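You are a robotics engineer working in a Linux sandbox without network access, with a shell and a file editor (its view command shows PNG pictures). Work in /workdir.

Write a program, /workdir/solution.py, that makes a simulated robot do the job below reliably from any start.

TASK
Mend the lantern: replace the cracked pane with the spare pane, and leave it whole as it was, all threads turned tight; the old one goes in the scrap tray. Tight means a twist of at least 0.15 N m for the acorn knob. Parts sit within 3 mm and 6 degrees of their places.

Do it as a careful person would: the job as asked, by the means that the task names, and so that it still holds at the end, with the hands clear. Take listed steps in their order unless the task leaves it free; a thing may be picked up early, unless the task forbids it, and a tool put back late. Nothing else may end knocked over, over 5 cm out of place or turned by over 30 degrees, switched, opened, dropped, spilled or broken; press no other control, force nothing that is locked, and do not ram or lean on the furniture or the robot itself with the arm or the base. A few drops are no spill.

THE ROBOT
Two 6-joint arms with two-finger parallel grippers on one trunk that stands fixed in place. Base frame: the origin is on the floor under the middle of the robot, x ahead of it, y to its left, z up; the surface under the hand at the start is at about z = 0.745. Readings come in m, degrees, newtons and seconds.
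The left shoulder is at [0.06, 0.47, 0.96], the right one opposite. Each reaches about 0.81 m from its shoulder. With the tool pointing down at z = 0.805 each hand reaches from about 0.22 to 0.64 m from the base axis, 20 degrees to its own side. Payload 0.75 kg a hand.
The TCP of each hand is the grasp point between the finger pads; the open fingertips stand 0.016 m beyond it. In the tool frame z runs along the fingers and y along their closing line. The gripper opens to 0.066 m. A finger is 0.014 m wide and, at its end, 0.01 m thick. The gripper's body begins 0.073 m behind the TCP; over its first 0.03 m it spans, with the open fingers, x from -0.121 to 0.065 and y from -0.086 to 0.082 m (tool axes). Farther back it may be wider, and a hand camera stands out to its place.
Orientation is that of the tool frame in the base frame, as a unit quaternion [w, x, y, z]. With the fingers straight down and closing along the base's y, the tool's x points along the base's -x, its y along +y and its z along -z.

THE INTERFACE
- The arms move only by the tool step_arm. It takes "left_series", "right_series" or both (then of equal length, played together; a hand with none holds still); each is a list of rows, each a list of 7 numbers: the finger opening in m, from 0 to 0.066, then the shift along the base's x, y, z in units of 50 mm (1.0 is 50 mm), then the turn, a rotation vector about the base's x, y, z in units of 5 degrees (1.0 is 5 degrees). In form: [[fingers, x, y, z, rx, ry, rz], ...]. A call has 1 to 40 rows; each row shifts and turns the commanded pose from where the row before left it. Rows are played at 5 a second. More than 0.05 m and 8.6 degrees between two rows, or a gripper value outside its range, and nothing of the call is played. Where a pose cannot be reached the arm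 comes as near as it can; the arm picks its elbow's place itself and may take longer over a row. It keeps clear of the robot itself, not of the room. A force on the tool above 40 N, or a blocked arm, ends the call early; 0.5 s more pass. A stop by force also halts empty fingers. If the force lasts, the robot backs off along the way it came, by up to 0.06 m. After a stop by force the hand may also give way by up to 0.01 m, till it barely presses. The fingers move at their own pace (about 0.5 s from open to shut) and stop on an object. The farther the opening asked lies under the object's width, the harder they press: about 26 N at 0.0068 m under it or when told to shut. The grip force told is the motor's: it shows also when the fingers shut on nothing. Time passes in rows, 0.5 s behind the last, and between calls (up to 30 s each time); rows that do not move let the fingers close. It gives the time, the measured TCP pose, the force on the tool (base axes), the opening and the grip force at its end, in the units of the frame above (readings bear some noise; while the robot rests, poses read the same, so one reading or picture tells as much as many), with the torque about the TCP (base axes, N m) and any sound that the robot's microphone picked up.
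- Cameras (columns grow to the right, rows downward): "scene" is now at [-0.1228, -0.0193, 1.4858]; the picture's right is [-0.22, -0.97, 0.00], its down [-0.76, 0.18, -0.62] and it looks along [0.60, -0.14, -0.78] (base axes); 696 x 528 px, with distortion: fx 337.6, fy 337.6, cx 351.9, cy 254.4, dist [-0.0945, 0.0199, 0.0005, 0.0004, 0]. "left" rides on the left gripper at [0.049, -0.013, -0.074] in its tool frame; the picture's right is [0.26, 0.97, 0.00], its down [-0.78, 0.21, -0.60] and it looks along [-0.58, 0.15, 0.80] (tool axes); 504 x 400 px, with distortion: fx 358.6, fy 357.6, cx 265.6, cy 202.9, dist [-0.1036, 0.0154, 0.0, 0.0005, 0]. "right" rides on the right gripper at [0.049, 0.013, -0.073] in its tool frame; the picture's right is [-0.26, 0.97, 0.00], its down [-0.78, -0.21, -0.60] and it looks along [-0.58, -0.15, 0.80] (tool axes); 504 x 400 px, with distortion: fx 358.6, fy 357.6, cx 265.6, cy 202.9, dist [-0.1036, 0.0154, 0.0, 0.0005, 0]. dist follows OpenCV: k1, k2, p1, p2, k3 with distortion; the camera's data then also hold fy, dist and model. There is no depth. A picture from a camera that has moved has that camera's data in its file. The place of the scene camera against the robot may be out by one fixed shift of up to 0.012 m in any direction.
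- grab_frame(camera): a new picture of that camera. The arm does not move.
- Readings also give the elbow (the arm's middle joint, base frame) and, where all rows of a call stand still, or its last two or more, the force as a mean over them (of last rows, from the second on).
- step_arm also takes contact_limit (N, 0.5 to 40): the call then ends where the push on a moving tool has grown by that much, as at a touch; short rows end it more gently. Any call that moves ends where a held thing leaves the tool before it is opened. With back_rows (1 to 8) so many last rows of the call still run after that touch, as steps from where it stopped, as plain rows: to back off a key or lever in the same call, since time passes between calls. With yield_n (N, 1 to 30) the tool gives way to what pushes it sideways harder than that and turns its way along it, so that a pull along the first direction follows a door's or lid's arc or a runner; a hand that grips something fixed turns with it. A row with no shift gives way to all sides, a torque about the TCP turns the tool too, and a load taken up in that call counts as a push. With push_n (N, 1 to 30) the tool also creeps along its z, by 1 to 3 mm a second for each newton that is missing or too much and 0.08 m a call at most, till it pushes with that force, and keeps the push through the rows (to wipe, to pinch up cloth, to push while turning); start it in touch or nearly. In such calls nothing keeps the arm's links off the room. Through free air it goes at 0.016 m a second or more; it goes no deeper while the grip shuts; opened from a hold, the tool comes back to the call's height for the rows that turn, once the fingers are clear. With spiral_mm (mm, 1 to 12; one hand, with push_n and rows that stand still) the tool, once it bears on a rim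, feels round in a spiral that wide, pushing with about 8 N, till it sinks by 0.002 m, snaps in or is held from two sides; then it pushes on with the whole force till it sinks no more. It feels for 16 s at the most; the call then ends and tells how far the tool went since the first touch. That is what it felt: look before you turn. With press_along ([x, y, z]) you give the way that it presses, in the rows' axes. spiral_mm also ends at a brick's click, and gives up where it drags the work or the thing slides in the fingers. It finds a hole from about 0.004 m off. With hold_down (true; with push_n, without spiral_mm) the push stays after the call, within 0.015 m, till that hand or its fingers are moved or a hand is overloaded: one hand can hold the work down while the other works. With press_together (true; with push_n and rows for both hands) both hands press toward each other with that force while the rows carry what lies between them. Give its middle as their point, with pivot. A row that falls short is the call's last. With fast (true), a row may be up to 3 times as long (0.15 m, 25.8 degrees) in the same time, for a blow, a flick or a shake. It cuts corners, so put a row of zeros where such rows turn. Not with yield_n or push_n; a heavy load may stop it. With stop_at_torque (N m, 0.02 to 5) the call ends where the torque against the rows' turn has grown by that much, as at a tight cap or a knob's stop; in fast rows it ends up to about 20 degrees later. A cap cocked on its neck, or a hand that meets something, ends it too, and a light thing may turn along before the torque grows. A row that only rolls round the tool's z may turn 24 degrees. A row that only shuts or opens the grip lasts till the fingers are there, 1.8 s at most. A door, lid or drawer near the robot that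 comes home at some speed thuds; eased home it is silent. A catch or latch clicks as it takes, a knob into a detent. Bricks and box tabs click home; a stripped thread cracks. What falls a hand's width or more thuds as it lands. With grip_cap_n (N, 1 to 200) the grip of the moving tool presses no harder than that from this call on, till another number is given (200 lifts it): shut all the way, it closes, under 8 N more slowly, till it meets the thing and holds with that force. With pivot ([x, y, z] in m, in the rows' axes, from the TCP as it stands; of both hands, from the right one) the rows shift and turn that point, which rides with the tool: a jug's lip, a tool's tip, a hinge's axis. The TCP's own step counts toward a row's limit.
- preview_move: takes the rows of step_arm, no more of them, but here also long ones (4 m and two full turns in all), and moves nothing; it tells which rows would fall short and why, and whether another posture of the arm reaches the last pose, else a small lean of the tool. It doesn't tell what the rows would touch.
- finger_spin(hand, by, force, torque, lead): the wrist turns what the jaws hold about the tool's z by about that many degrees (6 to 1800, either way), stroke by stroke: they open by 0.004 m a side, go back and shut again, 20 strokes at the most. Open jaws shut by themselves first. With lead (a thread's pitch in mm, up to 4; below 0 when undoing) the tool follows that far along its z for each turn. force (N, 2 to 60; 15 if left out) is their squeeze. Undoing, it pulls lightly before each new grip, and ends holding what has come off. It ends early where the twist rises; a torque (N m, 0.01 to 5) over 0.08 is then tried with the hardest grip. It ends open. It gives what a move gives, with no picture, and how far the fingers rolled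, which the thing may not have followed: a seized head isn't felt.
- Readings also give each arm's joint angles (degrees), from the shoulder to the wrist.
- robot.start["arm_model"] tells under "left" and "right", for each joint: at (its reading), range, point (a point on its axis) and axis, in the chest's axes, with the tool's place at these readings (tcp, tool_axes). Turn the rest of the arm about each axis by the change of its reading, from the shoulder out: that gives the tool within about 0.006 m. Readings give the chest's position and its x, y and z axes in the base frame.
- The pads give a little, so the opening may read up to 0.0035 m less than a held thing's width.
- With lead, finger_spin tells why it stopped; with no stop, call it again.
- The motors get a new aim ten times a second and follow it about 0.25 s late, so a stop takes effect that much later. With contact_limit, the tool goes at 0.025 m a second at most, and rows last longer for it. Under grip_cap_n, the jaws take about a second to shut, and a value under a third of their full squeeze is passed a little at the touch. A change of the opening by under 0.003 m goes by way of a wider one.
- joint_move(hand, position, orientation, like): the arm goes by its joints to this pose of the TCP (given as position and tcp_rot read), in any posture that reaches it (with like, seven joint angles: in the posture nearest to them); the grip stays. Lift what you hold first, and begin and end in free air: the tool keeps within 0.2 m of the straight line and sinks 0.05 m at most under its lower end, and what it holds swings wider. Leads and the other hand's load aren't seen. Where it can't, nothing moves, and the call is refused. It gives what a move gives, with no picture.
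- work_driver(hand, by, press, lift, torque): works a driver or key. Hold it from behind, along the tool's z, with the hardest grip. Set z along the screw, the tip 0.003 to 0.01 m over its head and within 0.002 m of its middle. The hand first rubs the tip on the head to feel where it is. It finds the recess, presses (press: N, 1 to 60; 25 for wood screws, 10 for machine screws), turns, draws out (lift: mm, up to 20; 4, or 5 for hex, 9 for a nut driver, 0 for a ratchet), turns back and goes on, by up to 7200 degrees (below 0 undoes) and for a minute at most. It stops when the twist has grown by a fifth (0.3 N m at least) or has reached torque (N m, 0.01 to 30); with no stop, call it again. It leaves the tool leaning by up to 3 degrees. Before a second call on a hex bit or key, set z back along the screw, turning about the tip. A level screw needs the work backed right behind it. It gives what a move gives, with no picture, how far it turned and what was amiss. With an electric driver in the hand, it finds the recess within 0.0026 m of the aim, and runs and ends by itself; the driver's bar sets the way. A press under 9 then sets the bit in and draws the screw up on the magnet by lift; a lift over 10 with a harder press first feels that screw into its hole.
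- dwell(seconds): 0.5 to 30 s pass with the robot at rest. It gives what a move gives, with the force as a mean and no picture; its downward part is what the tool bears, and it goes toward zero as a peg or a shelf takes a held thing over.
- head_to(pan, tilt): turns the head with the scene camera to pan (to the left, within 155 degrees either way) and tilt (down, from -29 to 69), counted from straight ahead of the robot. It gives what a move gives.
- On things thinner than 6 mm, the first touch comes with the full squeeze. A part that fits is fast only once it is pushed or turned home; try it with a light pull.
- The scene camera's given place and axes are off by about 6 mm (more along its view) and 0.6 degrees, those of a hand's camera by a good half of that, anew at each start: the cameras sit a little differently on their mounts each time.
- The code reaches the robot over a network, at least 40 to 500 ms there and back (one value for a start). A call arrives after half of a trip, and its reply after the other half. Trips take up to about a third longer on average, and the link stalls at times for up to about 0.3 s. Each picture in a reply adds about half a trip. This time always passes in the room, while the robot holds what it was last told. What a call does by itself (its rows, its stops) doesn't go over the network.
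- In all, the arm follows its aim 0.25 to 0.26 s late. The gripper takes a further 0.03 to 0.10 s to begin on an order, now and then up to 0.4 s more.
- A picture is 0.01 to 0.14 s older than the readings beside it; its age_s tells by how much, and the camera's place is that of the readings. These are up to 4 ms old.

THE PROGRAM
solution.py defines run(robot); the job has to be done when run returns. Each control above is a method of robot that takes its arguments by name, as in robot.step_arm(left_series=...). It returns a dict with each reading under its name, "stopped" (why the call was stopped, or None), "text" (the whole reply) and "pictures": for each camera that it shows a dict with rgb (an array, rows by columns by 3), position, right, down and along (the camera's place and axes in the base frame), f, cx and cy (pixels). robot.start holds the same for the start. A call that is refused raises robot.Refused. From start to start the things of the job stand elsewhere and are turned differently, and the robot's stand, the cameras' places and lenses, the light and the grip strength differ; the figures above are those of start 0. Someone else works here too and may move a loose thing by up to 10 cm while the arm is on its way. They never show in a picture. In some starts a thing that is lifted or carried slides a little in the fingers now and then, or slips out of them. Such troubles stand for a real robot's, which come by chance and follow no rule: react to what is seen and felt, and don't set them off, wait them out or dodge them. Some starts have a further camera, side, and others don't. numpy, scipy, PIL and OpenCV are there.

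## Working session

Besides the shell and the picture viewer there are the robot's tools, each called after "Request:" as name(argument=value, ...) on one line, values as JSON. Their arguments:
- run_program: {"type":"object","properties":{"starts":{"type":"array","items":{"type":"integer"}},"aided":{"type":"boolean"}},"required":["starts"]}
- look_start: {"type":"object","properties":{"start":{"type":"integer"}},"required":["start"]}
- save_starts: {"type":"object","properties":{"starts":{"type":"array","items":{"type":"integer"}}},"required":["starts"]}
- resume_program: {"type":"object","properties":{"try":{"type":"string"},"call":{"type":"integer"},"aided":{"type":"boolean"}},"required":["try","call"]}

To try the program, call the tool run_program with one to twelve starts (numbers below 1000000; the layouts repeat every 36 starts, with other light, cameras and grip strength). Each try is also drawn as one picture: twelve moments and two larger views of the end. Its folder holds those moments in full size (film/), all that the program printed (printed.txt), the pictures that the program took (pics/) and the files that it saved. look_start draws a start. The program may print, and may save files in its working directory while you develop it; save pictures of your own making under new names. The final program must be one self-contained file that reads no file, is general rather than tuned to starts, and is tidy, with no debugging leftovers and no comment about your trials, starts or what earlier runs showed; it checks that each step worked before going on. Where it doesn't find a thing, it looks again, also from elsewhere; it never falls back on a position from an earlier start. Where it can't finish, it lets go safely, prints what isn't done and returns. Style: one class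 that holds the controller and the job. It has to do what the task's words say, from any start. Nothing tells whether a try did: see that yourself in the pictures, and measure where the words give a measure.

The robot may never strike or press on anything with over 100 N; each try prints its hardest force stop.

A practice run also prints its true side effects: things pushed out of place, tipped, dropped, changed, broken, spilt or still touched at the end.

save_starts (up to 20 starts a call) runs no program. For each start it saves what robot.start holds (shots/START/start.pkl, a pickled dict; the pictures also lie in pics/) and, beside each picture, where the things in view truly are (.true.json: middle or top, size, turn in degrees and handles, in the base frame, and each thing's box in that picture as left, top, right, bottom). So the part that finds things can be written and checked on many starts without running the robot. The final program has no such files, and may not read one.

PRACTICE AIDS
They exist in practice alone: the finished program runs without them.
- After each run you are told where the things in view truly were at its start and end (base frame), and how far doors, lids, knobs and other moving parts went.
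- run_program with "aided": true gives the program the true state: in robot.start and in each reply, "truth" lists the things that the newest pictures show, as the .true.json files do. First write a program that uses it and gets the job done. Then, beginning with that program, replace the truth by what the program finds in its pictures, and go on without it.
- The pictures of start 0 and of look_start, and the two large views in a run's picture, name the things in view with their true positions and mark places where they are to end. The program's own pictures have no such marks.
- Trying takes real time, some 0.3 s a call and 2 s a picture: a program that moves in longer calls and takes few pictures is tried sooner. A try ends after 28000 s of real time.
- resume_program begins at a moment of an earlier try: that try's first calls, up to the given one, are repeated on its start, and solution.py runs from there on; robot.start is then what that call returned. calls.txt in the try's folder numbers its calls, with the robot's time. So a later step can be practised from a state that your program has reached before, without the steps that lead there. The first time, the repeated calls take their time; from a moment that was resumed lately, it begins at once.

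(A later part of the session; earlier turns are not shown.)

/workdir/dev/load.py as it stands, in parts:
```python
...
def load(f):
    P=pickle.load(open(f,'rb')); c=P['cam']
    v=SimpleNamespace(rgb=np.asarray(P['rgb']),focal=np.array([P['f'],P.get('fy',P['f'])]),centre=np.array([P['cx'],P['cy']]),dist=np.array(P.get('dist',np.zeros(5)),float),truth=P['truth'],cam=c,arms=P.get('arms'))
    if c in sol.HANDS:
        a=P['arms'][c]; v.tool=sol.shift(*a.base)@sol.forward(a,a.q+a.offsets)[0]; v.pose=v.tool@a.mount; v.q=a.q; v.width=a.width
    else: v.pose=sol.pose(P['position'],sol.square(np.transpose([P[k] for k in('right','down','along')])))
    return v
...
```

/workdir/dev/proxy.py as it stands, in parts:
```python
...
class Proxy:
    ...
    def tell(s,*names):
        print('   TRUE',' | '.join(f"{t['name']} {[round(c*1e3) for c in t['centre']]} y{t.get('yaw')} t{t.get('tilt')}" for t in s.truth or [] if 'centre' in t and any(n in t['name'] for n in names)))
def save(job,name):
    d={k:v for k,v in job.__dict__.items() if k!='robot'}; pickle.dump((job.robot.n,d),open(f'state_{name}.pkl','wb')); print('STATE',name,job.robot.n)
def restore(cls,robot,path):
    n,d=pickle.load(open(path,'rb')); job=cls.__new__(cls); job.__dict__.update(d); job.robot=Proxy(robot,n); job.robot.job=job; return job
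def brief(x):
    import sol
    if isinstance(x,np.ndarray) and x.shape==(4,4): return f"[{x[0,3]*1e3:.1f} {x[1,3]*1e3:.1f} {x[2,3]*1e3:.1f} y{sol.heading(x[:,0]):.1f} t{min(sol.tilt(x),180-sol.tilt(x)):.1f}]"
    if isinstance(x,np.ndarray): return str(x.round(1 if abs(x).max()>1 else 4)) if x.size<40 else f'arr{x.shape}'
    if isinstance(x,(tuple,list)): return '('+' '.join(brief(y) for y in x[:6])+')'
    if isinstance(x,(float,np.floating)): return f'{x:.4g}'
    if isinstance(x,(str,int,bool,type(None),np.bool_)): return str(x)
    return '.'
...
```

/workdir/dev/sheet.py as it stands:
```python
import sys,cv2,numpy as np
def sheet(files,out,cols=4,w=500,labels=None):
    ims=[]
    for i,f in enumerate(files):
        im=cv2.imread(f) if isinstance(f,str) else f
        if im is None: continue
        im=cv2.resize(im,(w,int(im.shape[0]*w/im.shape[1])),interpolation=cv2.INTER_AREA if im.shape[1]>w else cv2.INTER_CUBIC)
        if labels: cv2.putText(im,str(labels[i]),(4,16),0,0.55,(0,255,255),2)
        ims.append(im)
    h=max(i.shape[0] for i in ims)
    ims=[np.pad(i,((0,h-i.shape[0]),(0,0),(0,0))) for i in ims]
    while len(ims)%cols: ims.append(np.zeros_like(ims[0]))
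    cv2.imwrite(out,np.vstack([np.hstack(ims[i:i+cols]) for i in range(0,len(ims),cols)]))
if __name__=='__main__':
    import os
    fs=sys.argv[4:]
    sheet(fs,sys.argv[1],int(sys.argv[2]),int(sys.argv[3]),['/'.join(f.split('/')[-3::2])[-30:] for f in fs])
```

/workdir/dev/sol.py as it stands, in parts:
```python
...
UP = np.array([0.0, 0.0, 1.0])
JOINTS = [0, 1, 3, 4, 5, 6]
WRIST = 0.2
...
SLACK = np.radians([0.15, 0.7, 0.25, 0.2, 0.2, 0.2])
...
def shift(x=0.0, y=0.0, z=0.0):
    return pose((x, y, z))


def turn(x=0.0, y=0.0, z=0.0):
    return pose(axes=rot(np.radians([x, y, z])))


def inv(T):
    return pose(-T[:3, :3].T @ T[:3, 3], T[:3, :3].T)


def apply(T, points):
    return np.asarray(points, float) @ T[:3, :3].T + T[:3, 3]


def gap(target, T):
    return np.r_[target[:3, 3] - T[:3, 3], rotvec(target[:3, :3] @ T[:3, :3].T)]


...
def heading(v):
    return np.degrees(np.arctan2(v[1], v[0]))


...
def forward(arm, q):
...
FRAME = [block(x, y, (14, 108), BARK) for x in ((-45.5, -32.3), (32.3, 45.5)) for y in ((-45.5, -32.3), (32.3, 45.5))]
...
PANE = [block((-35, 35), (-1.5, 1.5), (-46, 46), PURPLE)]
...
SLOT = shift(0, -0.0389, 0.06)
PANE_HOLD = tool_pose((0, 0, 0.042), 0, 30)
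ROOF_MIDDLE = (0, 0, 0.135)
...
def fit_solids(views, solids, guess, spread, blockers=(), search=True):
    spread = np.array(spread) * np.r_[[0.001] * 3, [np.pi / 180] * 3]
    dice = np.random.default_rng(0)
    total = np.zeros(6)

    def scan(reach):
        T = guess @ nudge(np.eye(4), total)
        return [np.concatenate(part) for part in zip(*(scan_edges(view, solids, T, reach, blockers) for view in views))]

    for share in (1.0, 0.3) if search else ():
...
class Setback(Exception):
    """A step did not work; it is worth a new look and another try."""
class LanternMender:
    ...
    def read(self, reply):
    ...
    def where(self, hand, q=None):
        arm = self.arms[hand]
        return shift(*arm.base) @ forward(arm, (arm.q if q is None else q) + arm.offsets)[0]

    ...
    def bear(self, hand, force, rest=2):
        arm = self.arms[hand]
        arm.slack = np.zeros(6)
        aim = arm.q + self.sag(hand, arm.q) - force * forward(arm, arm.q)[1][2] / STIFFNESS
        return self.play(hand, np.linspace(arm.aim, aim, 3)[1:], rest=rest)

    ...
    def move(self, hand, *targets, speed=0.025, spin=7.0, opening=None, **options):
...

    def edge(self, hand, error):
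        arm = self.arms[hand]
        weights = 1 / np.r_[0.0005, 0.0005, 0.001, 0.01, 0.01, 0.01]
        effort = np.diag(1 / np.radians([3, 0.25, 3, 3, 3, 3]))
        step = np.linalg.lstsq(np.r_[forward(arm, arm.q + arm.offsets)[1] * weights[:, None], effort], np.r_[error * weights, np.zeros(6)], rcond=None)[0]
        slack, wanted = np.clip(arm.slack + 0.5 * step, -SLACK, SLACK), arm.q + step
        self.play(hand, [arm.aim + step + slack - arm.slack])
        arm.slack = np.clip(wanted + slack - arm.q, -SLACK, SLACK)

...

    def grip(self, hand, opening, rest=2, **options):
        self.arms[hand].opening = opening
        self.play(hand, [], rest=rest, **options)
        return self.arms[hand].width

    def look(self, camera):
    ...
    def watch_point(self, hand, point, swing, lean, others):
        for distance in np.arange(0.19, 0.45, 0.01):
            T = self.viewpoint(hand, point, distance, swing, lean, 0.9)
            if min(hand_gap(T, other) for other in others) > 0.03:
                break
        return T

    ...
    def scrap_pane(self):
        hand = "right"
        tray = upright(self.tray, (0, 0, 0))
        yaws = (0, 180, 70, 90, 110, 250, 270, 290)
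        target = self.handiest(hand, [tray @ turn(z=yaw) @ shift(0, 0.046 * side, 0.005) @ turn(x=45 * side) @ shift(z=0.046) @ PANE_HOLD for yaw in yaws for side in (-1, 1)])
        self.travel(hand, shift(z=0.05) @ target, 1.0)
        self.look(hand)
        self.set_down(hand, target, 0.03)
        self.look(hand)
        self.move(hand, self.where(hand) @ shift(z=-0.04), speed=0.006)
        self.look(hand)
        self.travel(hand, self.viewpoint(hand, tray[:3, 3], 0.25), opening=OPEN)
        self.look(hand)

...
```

View /workdir/dev/a.png

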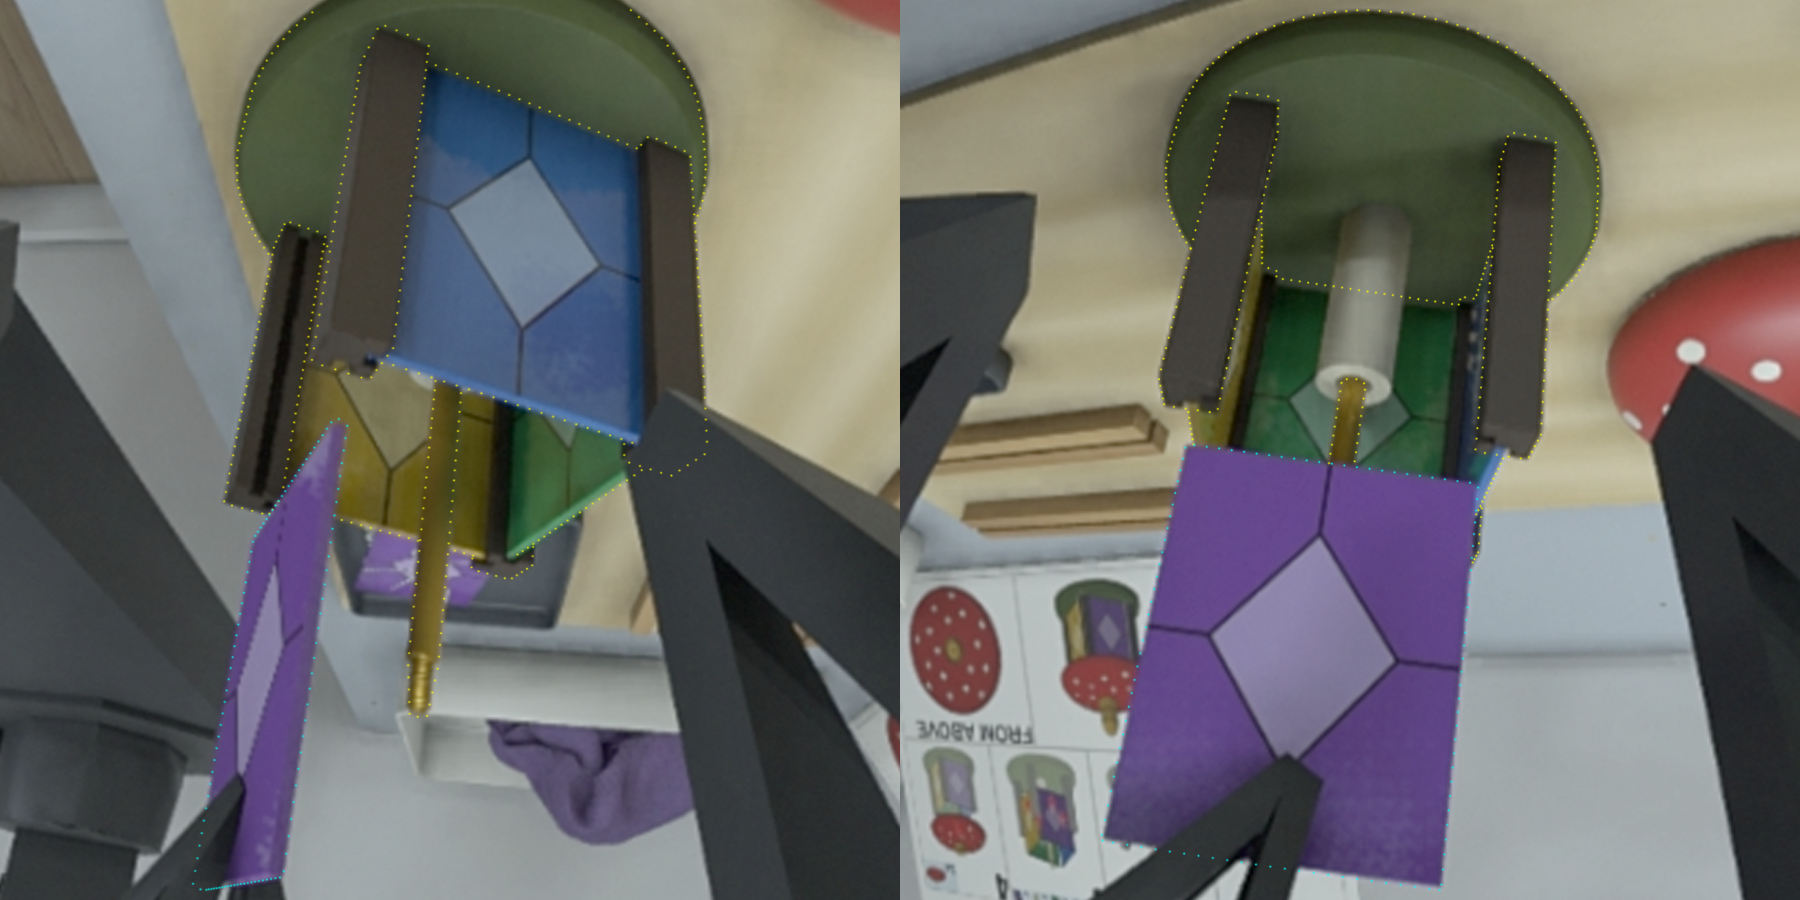

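```bash
cd /workdir/dev; python3 - <<'E'
s=open('sol.py').read()
a=s.index("    def edge(self, hand, error):"); b=s.index("    def grip(self")
s=s[:a]+'''    def edge(self, hand, error, weights, lever):
        arm = self.arms[hand]
        jacobian = forward(arm, arm.q + arm.offsets)[1]
        jacobian[:3] += np.cross(jacobian[3:].T, lever).T
        effort = np.diag(1 / np.radians([3, 0.25, 3, 3, 3, 3]))
        step = np.linalg.lstsq(np.r_[weights @ jacobian, effort], np.r_[weights @ error, np.zeros(6)], rcond=None)[0]
        slack, wanted = np.clip(arm.slack + 0.5 * step, -SLACK, SLACK), arm.q + step
        self.play(hand, [arm.aim + step + slack - arm.slack])
        arm.slack = np.clip(wanted + slack - arm.q, -SLACK, SLACK)

    def align(self, hand, target, hold, limits, tries=12):
        weights = np.kron(np.eye(2), turn(z=-heading(target[:, 0]))[:3, :3]) / (np.array(limits) * MM_DEG)[:, None]
        for _ in range(tries):
            tool = self.where(hand)
            here = tool @ inv(hold)
            error = gap(target, here)
            if abs(weights @ error).max() < 1:
                return True
            if np.linalg.norm(error[:3]) > 0.012 or np.linalg.norm(error[3:]) > 0.05:
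                self.move(hand, target @ hold)
            else:
                self.edge(hand, error, 1.6 * weights, here[:3, 3] - tool[:3, 3])
            if abs(self.arms[hand].force[2]) > 18:
                self.bear(hand, 0)
                raise Setback("the hand meets something on its way")
        return False

    def settle(self, hand, target, across=0.0008, height=0.0015, angle=1.0, tries=12):
        return self.align(hand, target, np.eye(4), [850 * across, 850 * across, 1000 * height, *[0.8 * angle] * 3], tries)

'''+s[b:]
s=s.replace("JOINTS = [","MM_DEG = np.r_[[0.001] * 3, [np.pi / 180] * 3]\nJOINTS = [")
s=s.replace("np.array(spread) * np.r_[[0.001] * 3, [np.pi / 180] * 3]","np.array(spread) * MM_DEG")
s=s.replace("shift(0, 0.046 * side, 0.005)","shift(0, 0.04 * side, 0.005)")
s+='''
    def see_pane(self):
        views, hover = [], self.lantern @ MOUTH @ shift(z=0.05) @ PANE_HOLD
        self.swings = self.swings[::-1]
        for swing in self.swings:
            self.move("left", self.watch_point("left", apply(self.lantern @ MOUTH, (0, 0, -0.013)), swing, 30, [hover]))
            view, tool = self.look("left"), self.where("right")
            frame, quality = fit_solids([view], FRAME, self.lantern, [4, 4, 2, 1, 1, 2], [(PANE, tool @ inv(self.hold))])
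            if quality < 0.45:
                raise Setback("the frame is not where it was")
            view.pose = inv(tool) @ self.lantern @ inv(frame) @ view.pose
            views.append(view)
        pane, quality = fit_solids(views, PANE, inv(self.hold), [2, 2, 2, 2, 2, 1.5], [(FRAME, inv(tool) @ self.lantern)])
        if quality < 0.5:
            raise Setback("the pane is not in the hand")
        self.hold = inv(pane)

    def pane_at(self):
        return gap(inv(self.lantern @ MOUTH) @ self.where("right") @ inv(self.hold) @ shift(z=-0.046), np.eye(4)) / MM_DEG

    def aim_pane(self, along, across, height, tip, limits, tries=12):
        target = self.lantern @ MOUTH @ shift(along, across, height) @ turn(y=-tip)
        return self.align("right", target, shift(z=0.046) @ self.hold, limits, tries)
'''
s=s.replace("PANE_HOLD = ","MOUTH = shift(0, -0.0389, 0.108)\nPANE_HOLD = ")
open('sol.py','w').write(s)
E
cd /workdir; cat > dev/hdr.py <<'E'
import sys; sys.path.insert(0,'/workdir/dev')
import sol
from sol import *
from proxy import *
op=LanternMender.play
def play(s,h,*a,**k):
    r=op(s,h,*a,**k); A=s.arms[h]
    if 'aims' not in s.robot.__dict__: s.robot.aims=open('aims.pkl','wb')
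    pickle.dump((s.robot.n,h,A.aim,A.q,A.slack,s.where(h)),s.robot.aims); s.robot.aims.flush(); return r
LanternMender.play=play
def f2(x): return ' '.join(f'{v:.2f}' for v in x)
def resumed(robot,path):
    j=restore(LanternMender,robot,path); j.read(j.robot.dwell(seconds=0.5)); return j
def st(j,n): j.robot.tell('frame','knob','roof','cracked','spare'); print('  L',brief(j.lantern)); save(j,n)
E
cat > solution.py <<'E'
import sys; sys.path.insert(0,'/workdir/dev')
from hdr import *
def run(robot):
    j=resumed(robot,'/workdir/runs/026_start25/state_watched.pkl'); j.swings=(-50,25); r=j.robot; A=j.arms['right']
    oe=j.edge
    def edge(*a): oe(*a); print('    e',f2(j.pane_at()),'Fz',A.force[2])
    j.edge=edge
    def see(): b=j.pane_at(); j.see_pane(); print('  SEE',f2(b),'->',f2(j.pane_at())); r.tell('frame','spare')
    see()
    print(j.aim_pane(0.0012,0,0.008,5,[1,0.4,1.5,1,1,0.4])); see()
    print(j.aim_pane(0.0012,0,0.006,5,[0.7,0.25,1.5,0.8,1,0.25])); see()
    print(j.aim_pane(0.0012,0,0.006,5,[0.7,0.25,1.5,0.8,1,0.25]))
    for h in (0.003,0.0,-0.003):
        print('down',h,j.aim_pane(0.0012,0,h,5,[0.7,0.25,1,0.8,1.5,0.25],2))
    see()
E
```

```text
(no output)
```

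Request:
resume_program(try="026_start25", call=246, aided=true)

```text
start 25: the program ran to its end; ended at 512 s after 48 calls; force stops 0; side effects: pane purple is still touched; picture: runs/027_start25/film.png
truly, at the start (base frame, m): lantern frame middle [0.358, -0.122, 0.838], turned -94.0 degrees; spare pane middle [0.448, -0.224, 0.8], turned -92.0 degrees; green pane middle [0.397, -0.124, 0.814], turned 86.0 degrees; blue pane middle [0.361, -0.083, 0.814], turned 176.0 degrees; toadstool roof middle [0.358, -0.122, 0.887], turned -94.0 degrees; acorn knob middle [0.358, -0.122, 0.928], turned -94.0 degrees; cracked pane middle [0.319, -0.119, 0.814], turned -94.0 degrees; scrap tray top [0.324, -0.285, 0.758], turned -92.0 degrees; lantern project board middle [0.415, -0.108, 0.756], turned -92.0 degrees; scrap tray middle [0.324, -0.285, 0.763], turned -92.0 degrees; purple t-shirt middle [0.431, -0.588, 0.783]; laundry tray middle [0.427, -0.58, 0.772], turned -90.0 degrees; folded green t-shirt middle [0.407, 0.355, 0.776], turned -89.0 degrees
truly, at the end (base frame, m): lantern frame middle [0.336, -0.013, 0.838], turned -118.0 degrees; spare pane middle [0.303, 0.007, 0.903], turned -119.0 degrees; yellow pane middle [0.318, -0.048, 0.814], turned -28.0 degrees; green pane middle [0.37, -0.032, 0.814], turned 62.0 degrees; blue pane middle [0.354, 0.021, 0.814], turned 153.0 degrees; candle sleeve middle [0.336, -0.013, 0.798], turned -118.0 degrees; toadstool roof middle [0.464, 0.111, 0.779], turned -130.0 degrees; acorn knob middle [0.296, 0.152, 0.77], turned 134.0 degrees; cracked pane middle [0.308, -0.299, 0.759], turned 164.0 degrees; scrap tray top [0.323, -0.285, 0.758], turned -92.0 degrees; lantern project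 board middle [0.415, -0.108, 0.756], turned -92.0 degrees; scrap tray middle [0.323, -0.285, 0.763], turned -92.0 degrees; folded green t-shirt middle [0.407, 0.355, 0.776], turned -89.0 degrees; folded green t-shirt middle [0.417, 0.359, 0.755], turned -91.0 degrees
```

```bash
cd /workdir; dev/tr | cut -c1-150; cd runs/027*; python3 ../../dev/sheet.py ../../dev/a.png 2 900 $(ls $PWD/c*left.png | tail -2)
```

```text
#247 456.0 L dwellseconds=0.5 p=178.9 65.7 941.7 F=0 4 -0 Tz=-0.05 w=65.9 gf=0 
  SEE 1.19 -0.81 9.44 0.16 -0.17 0.26 -> 3.46 2.08 12.18 0.28 -0.22 2.09
   TRUE lantern frame [337, -13, 838] y-118.0 t0 | spare pane [303, 2, 921] y-117.0 t0
    e 0.79 0.04 9.33 0.01 -4.82 -0.30 Fz -1.3
True
  SEE 0.79 0.04 9.33 0.01 -4.82 -0.30 -> -0.19 1.08 9.25 0.33 -4.93 -0.57
   TRUE lantern frame [337, -13, 838] y-118.0 t0 | spare pane [305, 9, 918] y-119.0 t4
    e 0.22 -1.33 7.40 -0.10 -4.98 0.08 Fz 2.3
    e 1.36 -0.56 5.21 -0.02 -5.06 -0.01 Fz 2.0
    e 1.49 0.48 4.91 0.02 -5.05 0.14 Fz -0.2
    e 2.30 0.72 4.65 0.06 -5.20 0.13 Fz -1.3
    e 2.99 1.66 5.19 0.14 -5.49 -0.48 Fz -1.3
    e 1.57 0.25 5.42 0.15 -5.17 -0.16 Fz -0.9
    e 0.64 -2.59 7.11 -0.18 -5.02 0.37 Fz -1.7
    e 0.23 0.38 6.71 -0.08 -4.99 0.18 Fz 1.2
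    e -0.89 0.65 7.05 -0.11 -4.72 -0.02 Fz 1.7
    e 1.61 0.99 4.44 -0.12 -5.16 -0.15 Fz -0.8
    e 3.33 -0.67 4.52 -0.10 -5.57 -0.15 Fz -1.8
    e 1.63 1.48 5.86 0.40 -5.29 0.04 Fz -0.5
False
  SEE 1.63 1.48 5.86 0.40 -5.29 0.04 -> 0.99 0.98 6.65 0.28 -4.90 -0.04
   TRUE lantern frame [337, -13, 838] y-118.0 t0 | spare pane [305, 9, 915] y-119.0 t5
    e 0.29 0.23 7.02 0.34 -4.81 -0.06 Fz 0.4
    e -0.20 -2.27 7.13 -0.04 -4.73 0.54 Fz 1.0
    e 0.39 0.67 6.44 -0.07 -4.81 0.06 Fz 0.8
    e 1.12 0.81 5.44 -0.04 -4.87 -0.22 Fz 0.5
    e 2.23 -0.04 4.91 0.03 -5.14 0.13 Fz -0.4
    e 2.91 0.33 4.85 0.16 -5.35 0.09 Fz -1.3
    e 2.18 -1.13 5.20 -0.24 -5.10 0.10 Fz -0.8
    e 0.85 -0.25 6.53 -0.10 -4.87 -0.47 Fz -1.7
    e 0.66 -0.51 6.86 -0.09 -4.90 0.23 Fz -2.7
    e 0.58 -0.55 6.87 -0.09 -4.90 0.23 Fz 0.4
    e -0.09 0.36 6.69 0.06 -4.67 -0.35 Fz 2.3
    e 0.13 0.31 6.51 -0.00 -4.77 -0.33 Fz 0.9
False
    e 1.25 0.18 4.76 0.17 -4.93 0.15 Fz 1.7
    e 0.88 0.18 4.13 0.13 -4.77 0.15 Fz 2.4
down 0.003 False
    e 1.39 -0.07 0.33 -0.21 -4.69 0.23 Fz 2.4
down 0.0 True
    e 0.97 0.60 -5.09 -0.20 -4.21 -0.38 Fz 2.6
    e 2.77 -0.44 -5.01 0.05 -4.55 0.29 Fz -0.4
down -0.003 False
  SEE 2.77 -0.44 -5.01 0.05 -4.55 0.29 -> 1.02 0.44 -5.03 -0.07 -4.55 -0.69
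   TRUE lantern frame [336, -13, 838] y-118.0 t0 | spare pane [303, 7, 903] y-119.0 t4
```

View /workdir/dev/a.png

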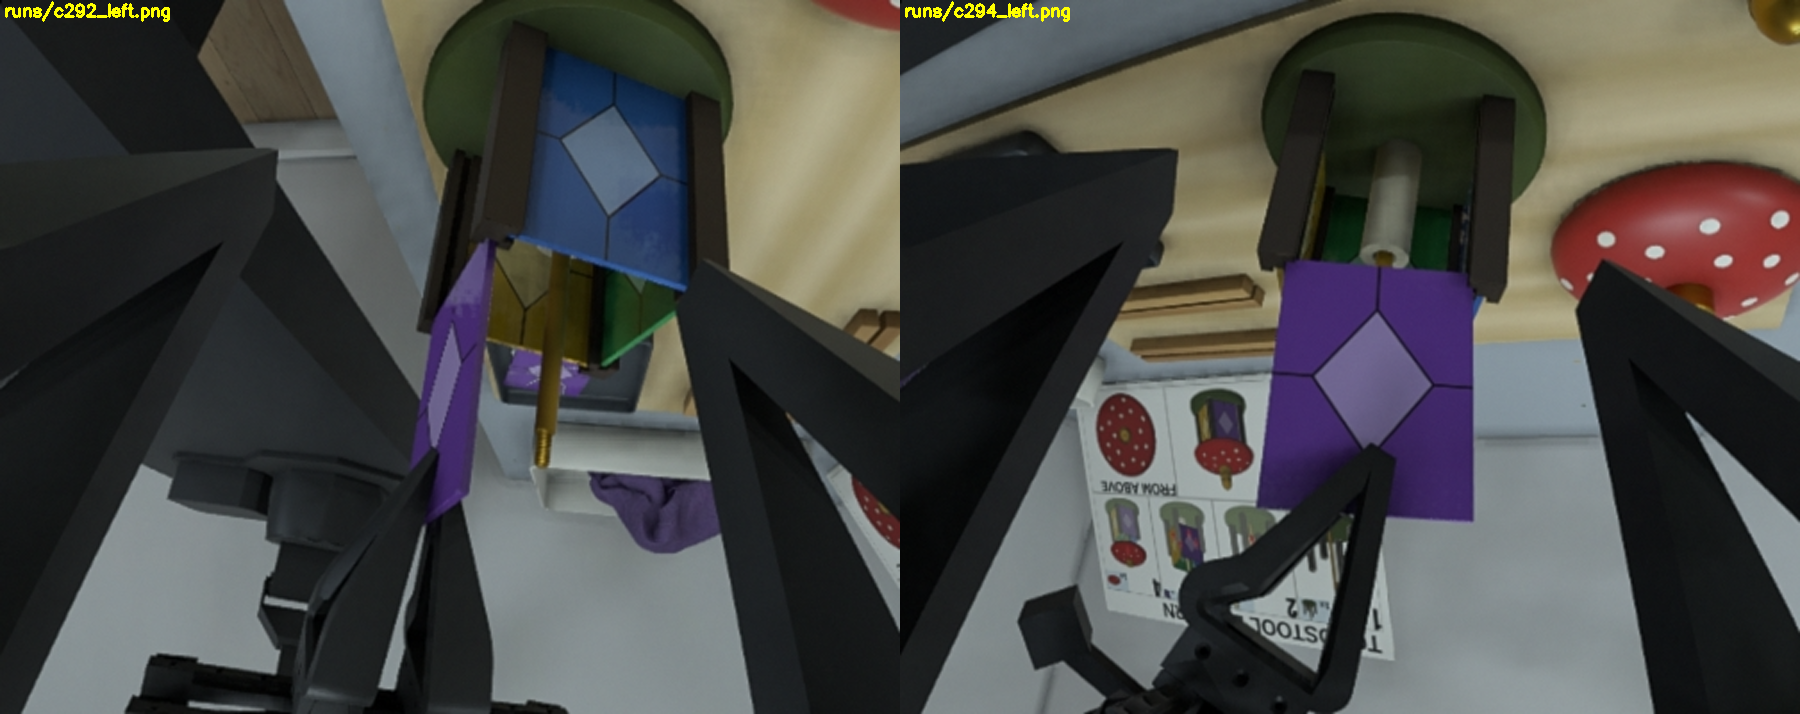

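```bash
cd /workdir; cat > solution.py <<'E'
import sys; sys.path.insert(0,'/workdir/dev')
from hdr import *
def run(robot):
    j=resumed(robot,'/workdir/runs/026_start25/state_watched.pkl'); j.swings=(-50,25); r=j.robot; A=j.arms['right']
    j.see_pane(); j.aim_pane(0.0012,0,0.012,5,[1,0.5,1.5,1,1,0.5],4); j.swings=(-50,25); j.see_pane(); j.bear('right',0); log=[]
    def step(k,d,pic=True):
        e=np.zeros(6); e[k]=np.radians(d); j.play('right',[A.aim+e]); 
        if pic: j.look('left')
        log.append((r.n,k,d,j.pane_at(),A.q,j.where('right')))
    save(j,'a')
    for d in [0.05]*7+[-0.05]*12+[0.05]*6: step(0,d)
    for d in [0.1]*6+[-0.1]*11+[0.1]*5: step(3,d)
    pickle.dump(log,open('log.pkl','wb'))
E
```

```text
(no output)
```

Request:
resume_program(try="026_start25", call=246)

```text
start 25: the program ran to its end; ended at 542 s after 107 calls; force stops 0; side effects: pane purple is still touched; picture: runs/028_start25/film.png
truly, at the start (base frame, m): lantern frame middle [0.358, -0.122, 0.838], turned -94.0 degrees; spare pane middle [0.448, -0.224, 0.8], turned -92.0 degrees; green pane middle [0.397, -0.124, 0.814], turned 86.0 degrees; blue pane middle [0.361, -0.083, 0.814], turned 176.0 degrees; toadstool roof middle [0.358, -0.122, 0.887], turned -94.0 degrees; acorn knob middle [0.358, -0.122, 0.928], turned -94.0 degrees; cracked pane middle [0.319, -0.119, 0.814], turned -94.0 degrees; scrap tray top [0.324, -0.285, 0.758], turned -92.0 degrees; lantern project board middle [0.415, -0.108, 0.756], turned -92.0 degrees; scrap tray middle [0.324, -0.285, 0.763], turned -92.0 degrees; purple t-shirt middle [0.431, -0.588, 0.783]; laundry tray middle [0.427, -0.58, 0.772], turned -90.0 degrees; folded green t-shirt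 middle [0.407, 0.355, 0.776], turned -89.0 degrees
truly, at the end (base frame, m): lantern frame middle [0.337, -0.013, 0.838], turned -118.0 degrees; spare pane middle [0.306, 0.009, 0.923], turned -119.0 degrees; yellow pane middle [0.318, -0.047, 0.814], turned -28.0 degrees; green pane middle [0.371, -0.031, 0.814], turned 62.0 degrees; blue pane middle [0.355, 0.022, 0.814], turned 152.0 degrees; candle sleeve middle [0.337, -0.013, 0.798], turned -118.0 degrees; toadstool roof middle [0.464, 0.111, 0.779], turned -130.0 degrees; acorn knob middle [0.296, 0.152, 0.77], turned 134.0 degrees; cracked pane middle [0.308, -0.299, 0.759], turned 164.0 degrees; scrap tray top [0.323, -0.285, 0.758], turned -92.0 degrees; lantern project board middle [0.415, -0.108, 0.756], turned -92.0 degrees; folded green t-shirt middle [0.407, 0.355, 0.776], turned -89.0 degrees; folded green t-shirt middle [0.417, 0.359, 0.755], turned -91.0 degrees; scrap tray middle [0.323, -0.285, 0.763], turned -92.0 degrees
```

```bash
cd /workdir/dev; cat > t22.py <<'E'
from sol import *; from load import *; import glob
d=glob.glob('/workdir/runs/028*')[0]+'/'
n,S=pickle.load(open(d+'state_a.pkl','rb')); j=LanternMender.__new__(LanternMender); j.__dict__.update(S); L=j.lantern
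log=pickle.load(open(d+'log.pkl','rb')); c=np.zeros(6); q0=log[0][4]
f2=lambda x:' '.join(f'{v:6.2f}' for v in x)
for n,k,dd,at,q,tool in log:
    c[k]+=dd; v=load(d+f'c{n:03d}_left.pkl'); P0=tool@inv(j.hold)
    F,q1=fit_solids([v],FRAME,L,[4,4,2,1,1,2],[(PANE,P0)]); v.pose=L@inv(F)@v.pose
    P,q2=fit_solids([v],PANE,P0,[0.3,2,0.3,2,0.3,1.5],[(FRAME,L)],search=False)
    s=gap(inv(L@MOUTH)@P@shift(z=-0.046),np.eye(4))/MM_DEG
    print(f2(c[[0,3]]),'q',f2(np.degrees(q-q0)[[0,3]]),'kin',f2(at[[0,1,5]]),'seen',f2(s[[0,1,5]]),'diff',f2((s-at)[[1,3,5]]),'F',f2((gap(inv(L)@F,np.eye(4))/MM_DEG)[[0,1,5]]))
E
python3 t22.py
```

```text
  0.05   0.00 q   0.00   0.00 kin   0.52   1.35  -0.15 seen   0.64   1.22  -0.10 diff  -0.14  -0.07   0.05 F  -4.86  -5.64  -1.11
  0.10   0.00 q   0.01  -0.09 kin   0.20   1.58  -0.17 seen   0.33   1.39  -0.12 diff  -0.19  -0.10   0.05 F  -4.89  -5.66  -1.12
  0.15   0.00 q  -0.01  -0.08 kin   0.01   1.70  -0.16 seen   0.12   1.34  -0.09 diff  -0.37  -0.07   0.08 F  -4.48  -5.15  -1.07
  0.20   0.00 q   0.15  -0.17 kin  -0.22   0.47  -0.17 seen  -0.10   0.50  -0.08 diff   0.03  -0.06   0.08 F  -4.63  -5.20  -1.04
  0.25   0.00 q   0.16  -0.19 kin  -0.36   0.41  -0.20 seen  -0.24   0.43  -0.08 diff   0.01  -0.01   0.12 F  -4.61  -5.21  -1.03
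  0.30   0.00 q   0.23  -0.23 kin  -0.17  -0.15  -0.20 seen  -0.07  -0.35  -0.08 diff  -0.19  -0.07   0.13 F  -4.61  -5.14  -1.02
  0.35   0.00 q   0.24  -0.23 kin  -0.25  -0.20  -0.20 seen  -0.14  -0.33  -0.11 diff  -0.13  -0.09   0.09 F  -4.71  -5.21  -0.98
  0.30   0.00 q   0.23  -0.19 kin  -0.24  -0.16  -0.11 seen  -0.15  -0.42  -0.07 diff  -0.26  -0.10   0.04 F  -4.58  -5.08  -1.03
  0.25   0.00 q   0.22  -0.15 kin  -0.56  -0.25  -0.10 seen  -0.41  -0.39  -0.11 diff  -0.14  -0.05  -0.01 F  -4.77  -5.23  -0.95
  0.20   0.00 q   0.22  -0.15 kin  -0.56  -0.25  -0.10 seen  -0.44  -0.41  -0.07 diff  -0.15  -0.04   0.03 F  -4.74  -5.09  -1.01
  0.15   0.00 q   0.21  -0.14 kin  -0.92  -0.22  -0.10 seen  -0.76  -0.44  -0.07 diff  -0.21  -0.01   0.02 F  -4.71  -5.09  -1.00
  0.10   0.00 q   0.20  -0.14 kin  -0.97  -0.14  -0.10 seen  -0.81  -0.45  -0.03 diff  -0.31   0.05   0.07 F  -4.72  -5.13  -1.02
  0.05   0.00 q   0.20  -0.14 kin  -0.97  -0.14  -0.10 seen  -0.81  -0.39  -0.04 diff  -0.25   0.03   0.06 F  -4.94  -5.03  -1.01
  0.00   0.00 q   0.17  -0.33 kin  -0.85   0.86  -0.14 seen  -0.74   0.73  -0.03 diff  -0.13  -0.16   0.11 F  -5.07  -5.40  -1.09
 -0.05   0.00 q   0.17  -0.33 kin  -0.85   0.86  -0.14 seen  -0.75   0.79  -0.05 diff  -0.07  -0.17   0.09 F  -5.06  -5.38  -1.09
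 -0.10   0.00 q   0.12  -0.18 kin  -0.99   0.80  -0.11 seen  -0.88   0.76  -0.01 diff  -0.04  -0.10   0.11 F  -4.95  -5.33  -1.12
 -0.15   0.00 q  -0.02  -0.10 kin  -1.11   1.85  -0.11 seen  -1.00   1.75  -0.02 diff  -0.11  -0.09   0.09 F  -5.07  -5.29  -1.10
 -0.20   0.00 q  -0.03  -0.09 kin  -1.16   1.94  -0.11 seen  -1.07   1.75  -0.05 diff  -0.19  -0.10   0.07 F  -5.09  -5.30  -1.08
 -0.25   0.00 q  -0.17  -0.00 kin  -1.33   3.08  -0.11 seen  -1.17   2.62   0.09 diff  -0.46  -0.10   0.20 F  -4.51  -5.32  -1.13
 -0.20   0.00 q  -0.18   0.00 kin  -1.24   3.12  -0.11 seen  -1.13   2.61   0.09 diff  -0.52  -0.10   0.20 F  -4.51  -5.29  -1.16
 -0.15   0.00 q  -0.17  -0.00 kin  -1.33   3.08  -0.11 seen  -1.21   2.64   0.03 diff  -0.43  -0.10   0.14 F  -4.63  -5.37  -1.10
 -0.10   0.00 q  -0.17   0.00 kin  -1.33   3.08  -0.11 seen  -1.19   2.68   0.02 diff  -0.40  -0.07   0.13 F  -4.63  -5.34  -1.10
 -0.05   0.00 q  -0.16  -0.04 kin  -1.43   2.99  -0.20 seen  -1.31   2.55   0.05 diff  -0.44  -0.08   0.25 F  -4.47  -5.25  -1.15
 -0.00   0.00 q  -0.16  -0.04 kin  -1.34   3.04  -0.21 seen  -1.22   2.54   0.01 diff  -0.49  -0.08   0.22 F  -4.54  -5.27  -1.12
  0.05   0.00 q  -0.01  -0.13 kin  -1.26   1.85  -0.21 seen  -1.16   1.54  -0.06 diff  -0.31  -0.11   0.15 F  -4.57  -5.26  -1.09
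  0.05   0.10 q  -0.01  -0.13 kin  -1.26   1.85  -0.21 seen  -1.16   1.50  -0.03 diff  -0.35  -0.11   0.17 F  -4.56  -5.23  -1.09
  0.05   0.20 q  -0.05   0.39 kin  -1.09   0.23  -0.25 seen  -0.94  -0.14  -0.05 diff  -0.37  -0.04   0.20 F  -4.59  -5.22  -1.11
  0.05   0.30 q  -0.05   0.39 kin  -1.09   0.23  -0.25 seen  -0.94  -0.12  -0.10 diff  -0.35  -0.04   0.15 F  -4.66  -5.24  -1.07
  0.05   0.40 q  -0.05   0.39 kin  -1.09   0.23  -0.25 seen  -0.95  -0.15  -0.07 diff  -0.38  -0.07   0.18 F  -4.59  -5.18  -1.09
  0.05   0.50 q  -0.05   0.38 kin  -1.17   0.18  -0.24 seen  -1.03  -0.16  -0.11 diff  -0.34  -0.05   0.13 F  -4.68  -5.24  -1.04
  0.05   0.60 q   0.00   0.72 kin  -1.03  -1.70  -0.31 seen  -0.89  -1.75  -0.19 diff  -0.06  -0.04   0.12 F  -4.85  -5.35  -1.02
  0.05   0.50 q  -0.00   0.72 kin  -0.94  -1.65  -0.31 seen  -0.83  -1.83  -0.08 diff  -0.18  -0.09   0.23 F  -4.63  -5.20  -1.12
  0.05   0.40 q  -0.00   0.72 kin  -0.94  -1.65  -0.31 seen  -0.83  -1.80  -0.11 diff  -0.15  -0.09   0.20 F  -4.77  -5.14  -1.08
  0.05   0.30 q  -0.05   0.92 kin  -1.01  -1.81  -0.13 seen  -0.86  -1.88  -0.03 diff  -0.07  -0.01   0.10 F  -4.80  -5.15  -1.07
  0.05   0.20 q  -0.06   0.23 kin  -1.30   1.02  -0.14 seen  -1.17   0.62  -0.00 diff  -0.41  -0.06   0.13 F  -4.78  -5.12  -1.10
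  0.05   0.10 q  -0.06   0.23 kin  -1.30   1.02  -0.14 seen  -1.17   0.68  -0.07 diff  -0.34  -0.03   0.07 F  -4.89  -5.17  -1.04
  0.05   0.00 q  -0.06   0.23 kin  -1.30   1.02  -0.14 seen  -1.17   0.66  -0.04 diff  -0.37  -0.04   0.09 F  -4.84  -5.13  -1.06
  0.05  -0.10 q  -0.02   0.09 kin  -1.21   1.16  -0.16 seen  -1.10   0.64  -0.01 diff  -0.53  -0.11   0.15 F  -4.82  -5.11  -1.09
  0.05  -0.20 q  -0.02   0.09 kin  -1.21   1.16  -0.16 seen  -1.08   0.60   0.04 diff  -0.56  -0.15   0.20 F  -4.80  -5.06  -1.12
  0.05  -0.30 q  -0.04   0.13 kin  -1.44   1.12  -0.15 seen  -1.29   0.63   0.02 diff  -0.49  -0.10   0.18 F  -4.80  -5.07  -1.12
  0.05  -0.40 q  -0.04  -0.47 kin  -1.22   3.59  -0.14 seen  -1.10   3.29  -0.03 diff  -0.30  -0.04   0.11 F  -4.71  -5.03  -1.10
  0.05  -0.50 q  -0.04  -0.47 kin  -1.31   3.54  -0.14 seen  -1.17   3.23   0.03 diff  -0.32  -0.06   0.16 F  -4.80  -4.85  -1.03
  0.05  -0.40 q  -0.03  -0.48 kin  -1.26   3.46  -0.14 seen  -1.14   3.23  -0.01 diff  -0.23  -0.07   0.13 F  -4.79  -4.83  -1.02
  0.05  -0.30 q  -0.03  -0.48 kin  -1.26   3.46  -0.14 seen  -1.14   3.27  -0.06 diff  -0.19  -0.03   0.07 F  -4.92  -4.90  -0.96
  0.05  -0.20 q  -0.02  -0.08 kin  -1.58   1.76  -0.20 seen  -1.44   1.64  -0.07 diff  -0.12  -0.02   0.13 F  -4.93  -4.87  -1.00
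  0.05  -0.10 q  -0.02  -0.08 kin  -1.58   1.76  -0.20 seen  -1.46   1.60  -0.02 diff  -0.16  -0.05   0.17 F  -4.83  -4.79  -1.04
  0.05  -0.00 q  -0.02  -0.08 kin  -1.58   1.76  -0.20 seen  -1.45   1.57  -0.01 diff  -0.19  -0.02   0.19 F  -4.88  -4.83  -1.04
```

```bash
cd /workdir; cat > solution.py <<'E'
import sys; sys.path.insert(0,'/workdir/dev')
from hdr import *
def run(robot):
    j=resumed(robot,'/workdir/runs/026_start25/state_watched.pkl'); j.swings=(-50,25); r=j.robot; A=j.arms['right']
    j.aim_pane(0.0012,0,0.02,5,[1,0.5,1.5,1,1,0.5],3); j.bear('right',0); log=[]
    def step(k,d,det):
        e=np.zeros(6); e[k]=np.radians(d); j.play('right',[A.aim+e+np.radians(det),A.aim+e]); 
        log.append((r.n,k,d,j.pane_at(),A.q,j.where('right')))
    for det in ([0,-0.35,0,0,0,0],[0,0,0,0,0,3]):
        for d in [0.04]*7+[-0.04]*12+[0.04]*5: step(0,d,det)
        for d in [0.1]*6+[-0.1]*11+[0.1]*5: step(3,d,det)
    for det in ([0,-0.35,0,0,0,0],):
        for d in [0.1]*6+[-0.1]*11+[0.1]*5: step(4,d,det)
        for d in [0.1]*6+[-0.1]*11+[0.1]*5: step(2,d,det)
    pickle.dump(log,open('log.pkl','wb'))
E
cat > dev/t23.py <<'E'
import pickle,numpy as np,glob
d=sorted(glob.glob('/workdir/runs/0*'))[-1]+'/'
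log=pickle.load(open(d+'log.pkl','rb')); last=None; out=[]
for n,k,dd,at,q,tool in log:
    if k!=last: out.append([k,[],[],[],[]]); c=0; q0=q
    last=k; c+=dd; o=out[-1]; o[1].append(c); o[2].append(np.degrees(q-q0)[k]); o[3].append(at[1]); o[4].append(at[0])
for o in out:
    print('joint',o[0])
    for name,x in zip(('cmd','q','across','along'),o[1:]): print(name.ljust(7),' '.join(f'{v:5.2f}' for v in x))
E
```

```text
(no output)
```

Request:
resume_program(try="026_start25", call=246)

```text
start 25: the program ran to its end; ended at 640 s after 141 calls; force stops 0; side effects: pane purple is still touched; picture: runs/029_start25/film.png
truly, at the start (base frame, m): lantern frame middle [0.358, -0.122, 0.838], turned -94.0 degrees; spare pane middle [0.448, -0.224, 0.8], turned -92.0 degrees; green pane middle [0.397, -0.124, 0.814], turned 86.0 degrees; blue pane middle [0.361, -0.083, 0.814], turned 176.0 degrees; toadstool roof middle [0.358, -0.122, 0.887], turned -94.0 degrees; acorn knob middle [0.358, -0.122, 0.928], turned -94.0 degrees; cracked pane middle [0.319, -0.119, 0.814], turned -94.0 degrees; scrap tray top [0.324, -0.285, 0.758], turned -92.0 degrees; lantern project board middle [0.415, -0.108, 0.756], turned -92.0 degrees; scrap tray middle [0.324, -0.285, 0.763], turned -92.0 degrees; purple t-shirt middle [0.431, -0.588, 0.783]; laundry tray middle [0.427, -0.58, 0.772], turned -90.0 degrees; folded green t-shirt middle [0.407, 0.355, 0.776], turned -89.0 degrees
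truly, at the end (base frame, m): lantern frame middle [0.337, -0.013, 0.838], turned -118.0 degrees; spare pane middle [0.311, 0.011, 0.94], turned -117.0 degrees; yellow pane middle [0.318, -0.047, 0.814], turned -28.0 degrees; green pane middle [0.371, -0.031, 0.814], turned 62.0 degrees; blue pane middle [0.355, 0.022, 0.814], turned 152.0 degrees; candle sleeve middle [0.337, -0.013, 0.798], turned -118.0 degrees; toadstool roof middle [0.464, 0.111, 0.779], turned -130.0 degrees; acorn knob middle [0.296, 0.152, 0.77], turned 134.0 degrees; cracked pane middle [0.308, -0.299, 0.759], turned 164.0 degrees; scrap tray top [0.323, -0.285, 0.758], turned -92.0 degrees; lantern project board middle [0.415, -0.108, 0.756], turned -92.0 degrees; scrap tray middle [0.323, -0.285, 0.763], turned -92.0 degrees; folded green t-shirt middle [0.407, 0.355, 0.776], turned -89.0 degrees; folded green t-shirt middle [0.417, 0.359, 0.755], turned -91.0 degrees
```

```bash
cd /workdir; python3 dev/t23.py
```

```text
joint 0
cmd      0.04  0.08  0.12  0.16  0.20  0.24  0.28  0.24  0.20  0.16  0.12  0.08  0.04 -0.00 -0.04 -0.08 -0.12 -0.16 -0.20 -0.16 -0.12 -0.08 -0.04 -0.00
q        0.00 -0.00 -0.01  0.07  0.05  0.07 -0.00  0.05  0.06  0.08  0.06  0.05  0.05  0.02 -0.01 -0.04 -0.06 -0.09 -0.21 -0.22 -0.21 -0.22 -0.20 -0.23
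across   0.92  1.22  1.12  0.64  0.63 -0.78 -0.78 -0.09 -0.02  0.40  0.78  0.86  0.82  1.03  1.25  1.47  2.10  2.22  2.20  2.29  2.24  2.33  2.65  2.56
along    0.77  0.50 -0.05  0.25 -0.13 -1.44 -0.35 -0.96 -0.37 -1.82 -0.74 -0.78 -0.87 -0.95 -0.96 -0.74 -0.79 -1.28 -1.86 -1.68 -1.77 -1.82 -1.82 -1.45
joint 3
cmd      0.10  0.20  0.30  0.40  0.50  0.60  0.50  0.40  0.30  0.20  0.10  0.00 -0.10 -0.20 -0.30 -0.40 -0.50 -0.40 -0.30 -0.20 -0.10 -0.00
q        0.00  0.27  0.33  0.28  0.27  0.72  0.79  0.80  0.74  0.75  0.18  0.19  0.13  0.13  0.13  0.14 -0.53 -0.52 -0.07 -0.12  0.35  0.23
across   2.07  0.62  0.56  0.66  0.61 -1.16 -1.24 -1.14 -1.09 -0.96  1.19  1.27  1.29  1.29  1.37  1.46  4.18  4.27  2.66  2.66  1.48  1.59
along   -1.53 -1.83 -2.30 -1.97 -2.06 -2.61 -3.42 -3.25 -2.78 -2.97 -3.27 -3.32 -2.49 -2.72 -2.76 -2.81 -3.16 -3.20 -3.67 -3.30 -3.78 -4.08
joint 0
cmd      0.04  0.08  0.12  0.16  0.20  0.24  0.28  0.24  0.20  0.16  0.12  0.08  0.04 -0.00 -0.04 -0.08 -0.12 -0.16 -0.20 -0.16 -0.12 -0.08 -0.04 -0.00
q        0.00  0.02  0.01 -0.01  0.03  0.16  0.12  0.16  0.18  0.13  0.10  0.13  0.12 -0.01 -0.08 -0.08 -0.07 -0.12 -0.15 -0.11 -0.15 -0.16 -0.14 -0.13
across   1.75  1.88  1.52  0.67  1.07  0.59 -0.27  0.78 -0.10  0.69  0.76  1.30  0.69  1.01  1.36  1.92  2.00  2.59  3.84  2.14  3.77  2.97  2.68  3.09
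along   -3.15 -3.50 -3.84 -4.39 -4.88 -4.42 -4.05 -3.69 -3.20 -4.57 -4.12 -4.67 -4.33 -4.50 -4.29 -3.77 -4.74 -4.27 -3.66 -3.63 -3.95 -4.11 -4.16 -4.06
joint 3
cmd      0.10  0.20  0.30  0.40  0.50  0.60  0.50  0.40  0.30  0.20  0.10  0.00 -0.10 -0.20 -0.30 -0.40 -0.50 -0.40 -0.30 -0.20 -0.10 -0.00
q        0.00  0.26  0.24  0.29  0.41  0.62  0.21  0.37  0.49  0.37  0.23 -0.22 -0.29 -0.13 -0.46 -0.66 -0.76 -0.47 -0.60 -0.28 -0.09 -0.06
across   2.53  1.23  1.28  1.10  0.60 -0.00  0.64 -0.02 -0.16  0.23  1.14  2.35  3.06  2.41  3.61  4.25  4.37  3.42  3.71  3.20  2.56  2.14
along   -4.17 -4.09 -4.15 -3.21 -3.34 -3.33 -3.32 -3.46 -3.65 -3.74 -3.74 -4.14 -4.09 -4.23 -3.71 -3.86 -4.19 -4.29 -4.16 -4.45 -2.82 -2.92
joint 4
cmd      0.10  0.20  0.30  0.40  0.50  0.60  0.50  0.40  0.30  0.20  0.10  0.00 -0.10 -0.20 -0.30 -0.40 -0.50 -0.40 -0.30 -0.20 -0.10 -0.00
q        0.00  0.05  0.05  0.32  0.35  0.38  0.40  0.57  0.10  0.13  0.13  0.15 -0.40 -0.01 -0.14 -0.49 -0.53 -0.53 -0.45 -0.09  0.33 -0.03
across   2.39  2.30  2.30  2.18  2.19  2.23  2.23  2.11  2.22  2.26  2.26  2.30  2.60  2.61  2.71  1.49  1.43  1.43  1.58  1.63  1.55  1.71
along   -2.28 -2.45 -2.45 -1.28 -1.00 -1.14 -1.13 -1.43 -3.29 -3.42 -3.42 -3.56 -5.68 -4.93 -5.61 -7.65 -7.25 -7.25 -7.16 -5.45 -4.58 -5.50
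joint 2
cmd      0.10  0.20  0.30  0.40  0.50  0.60  0.50  0.40  0.30  0.20  0.10  0.00 -0.10 -0.20 -0.30 -0.40 -0.50 -0.40 -0.30 -0.20 -0.10 -0.00
q        0.00  0.03  0.07  0.13  0.41  0.35  0.43  0.40  0.36  0.15  0.19 -0.13 -0.03 -0.12 -0.40 -0.57 -0.65 -0.63 -0.70 -0.77 -0.47 -0.53
across   1.71  1.71  1.48  1.45  1.73  1.65  1.78  1.88  1.88  1.86  1.82  1.66  1.17  1.26  0.94  1.03  1.36  1.54  1.37  1.21  1.38  1.32
along   -5.50 -5.50 -4.08 -4.81 -4.19 -3.22 -2.64 -1.93 -1.93 -3.68 -3.54 -4.03 -4.79 -5.39 -7.11 -6.79 -7.35 -7.76 -8.91 -8.59 -7.67 -7.44
```

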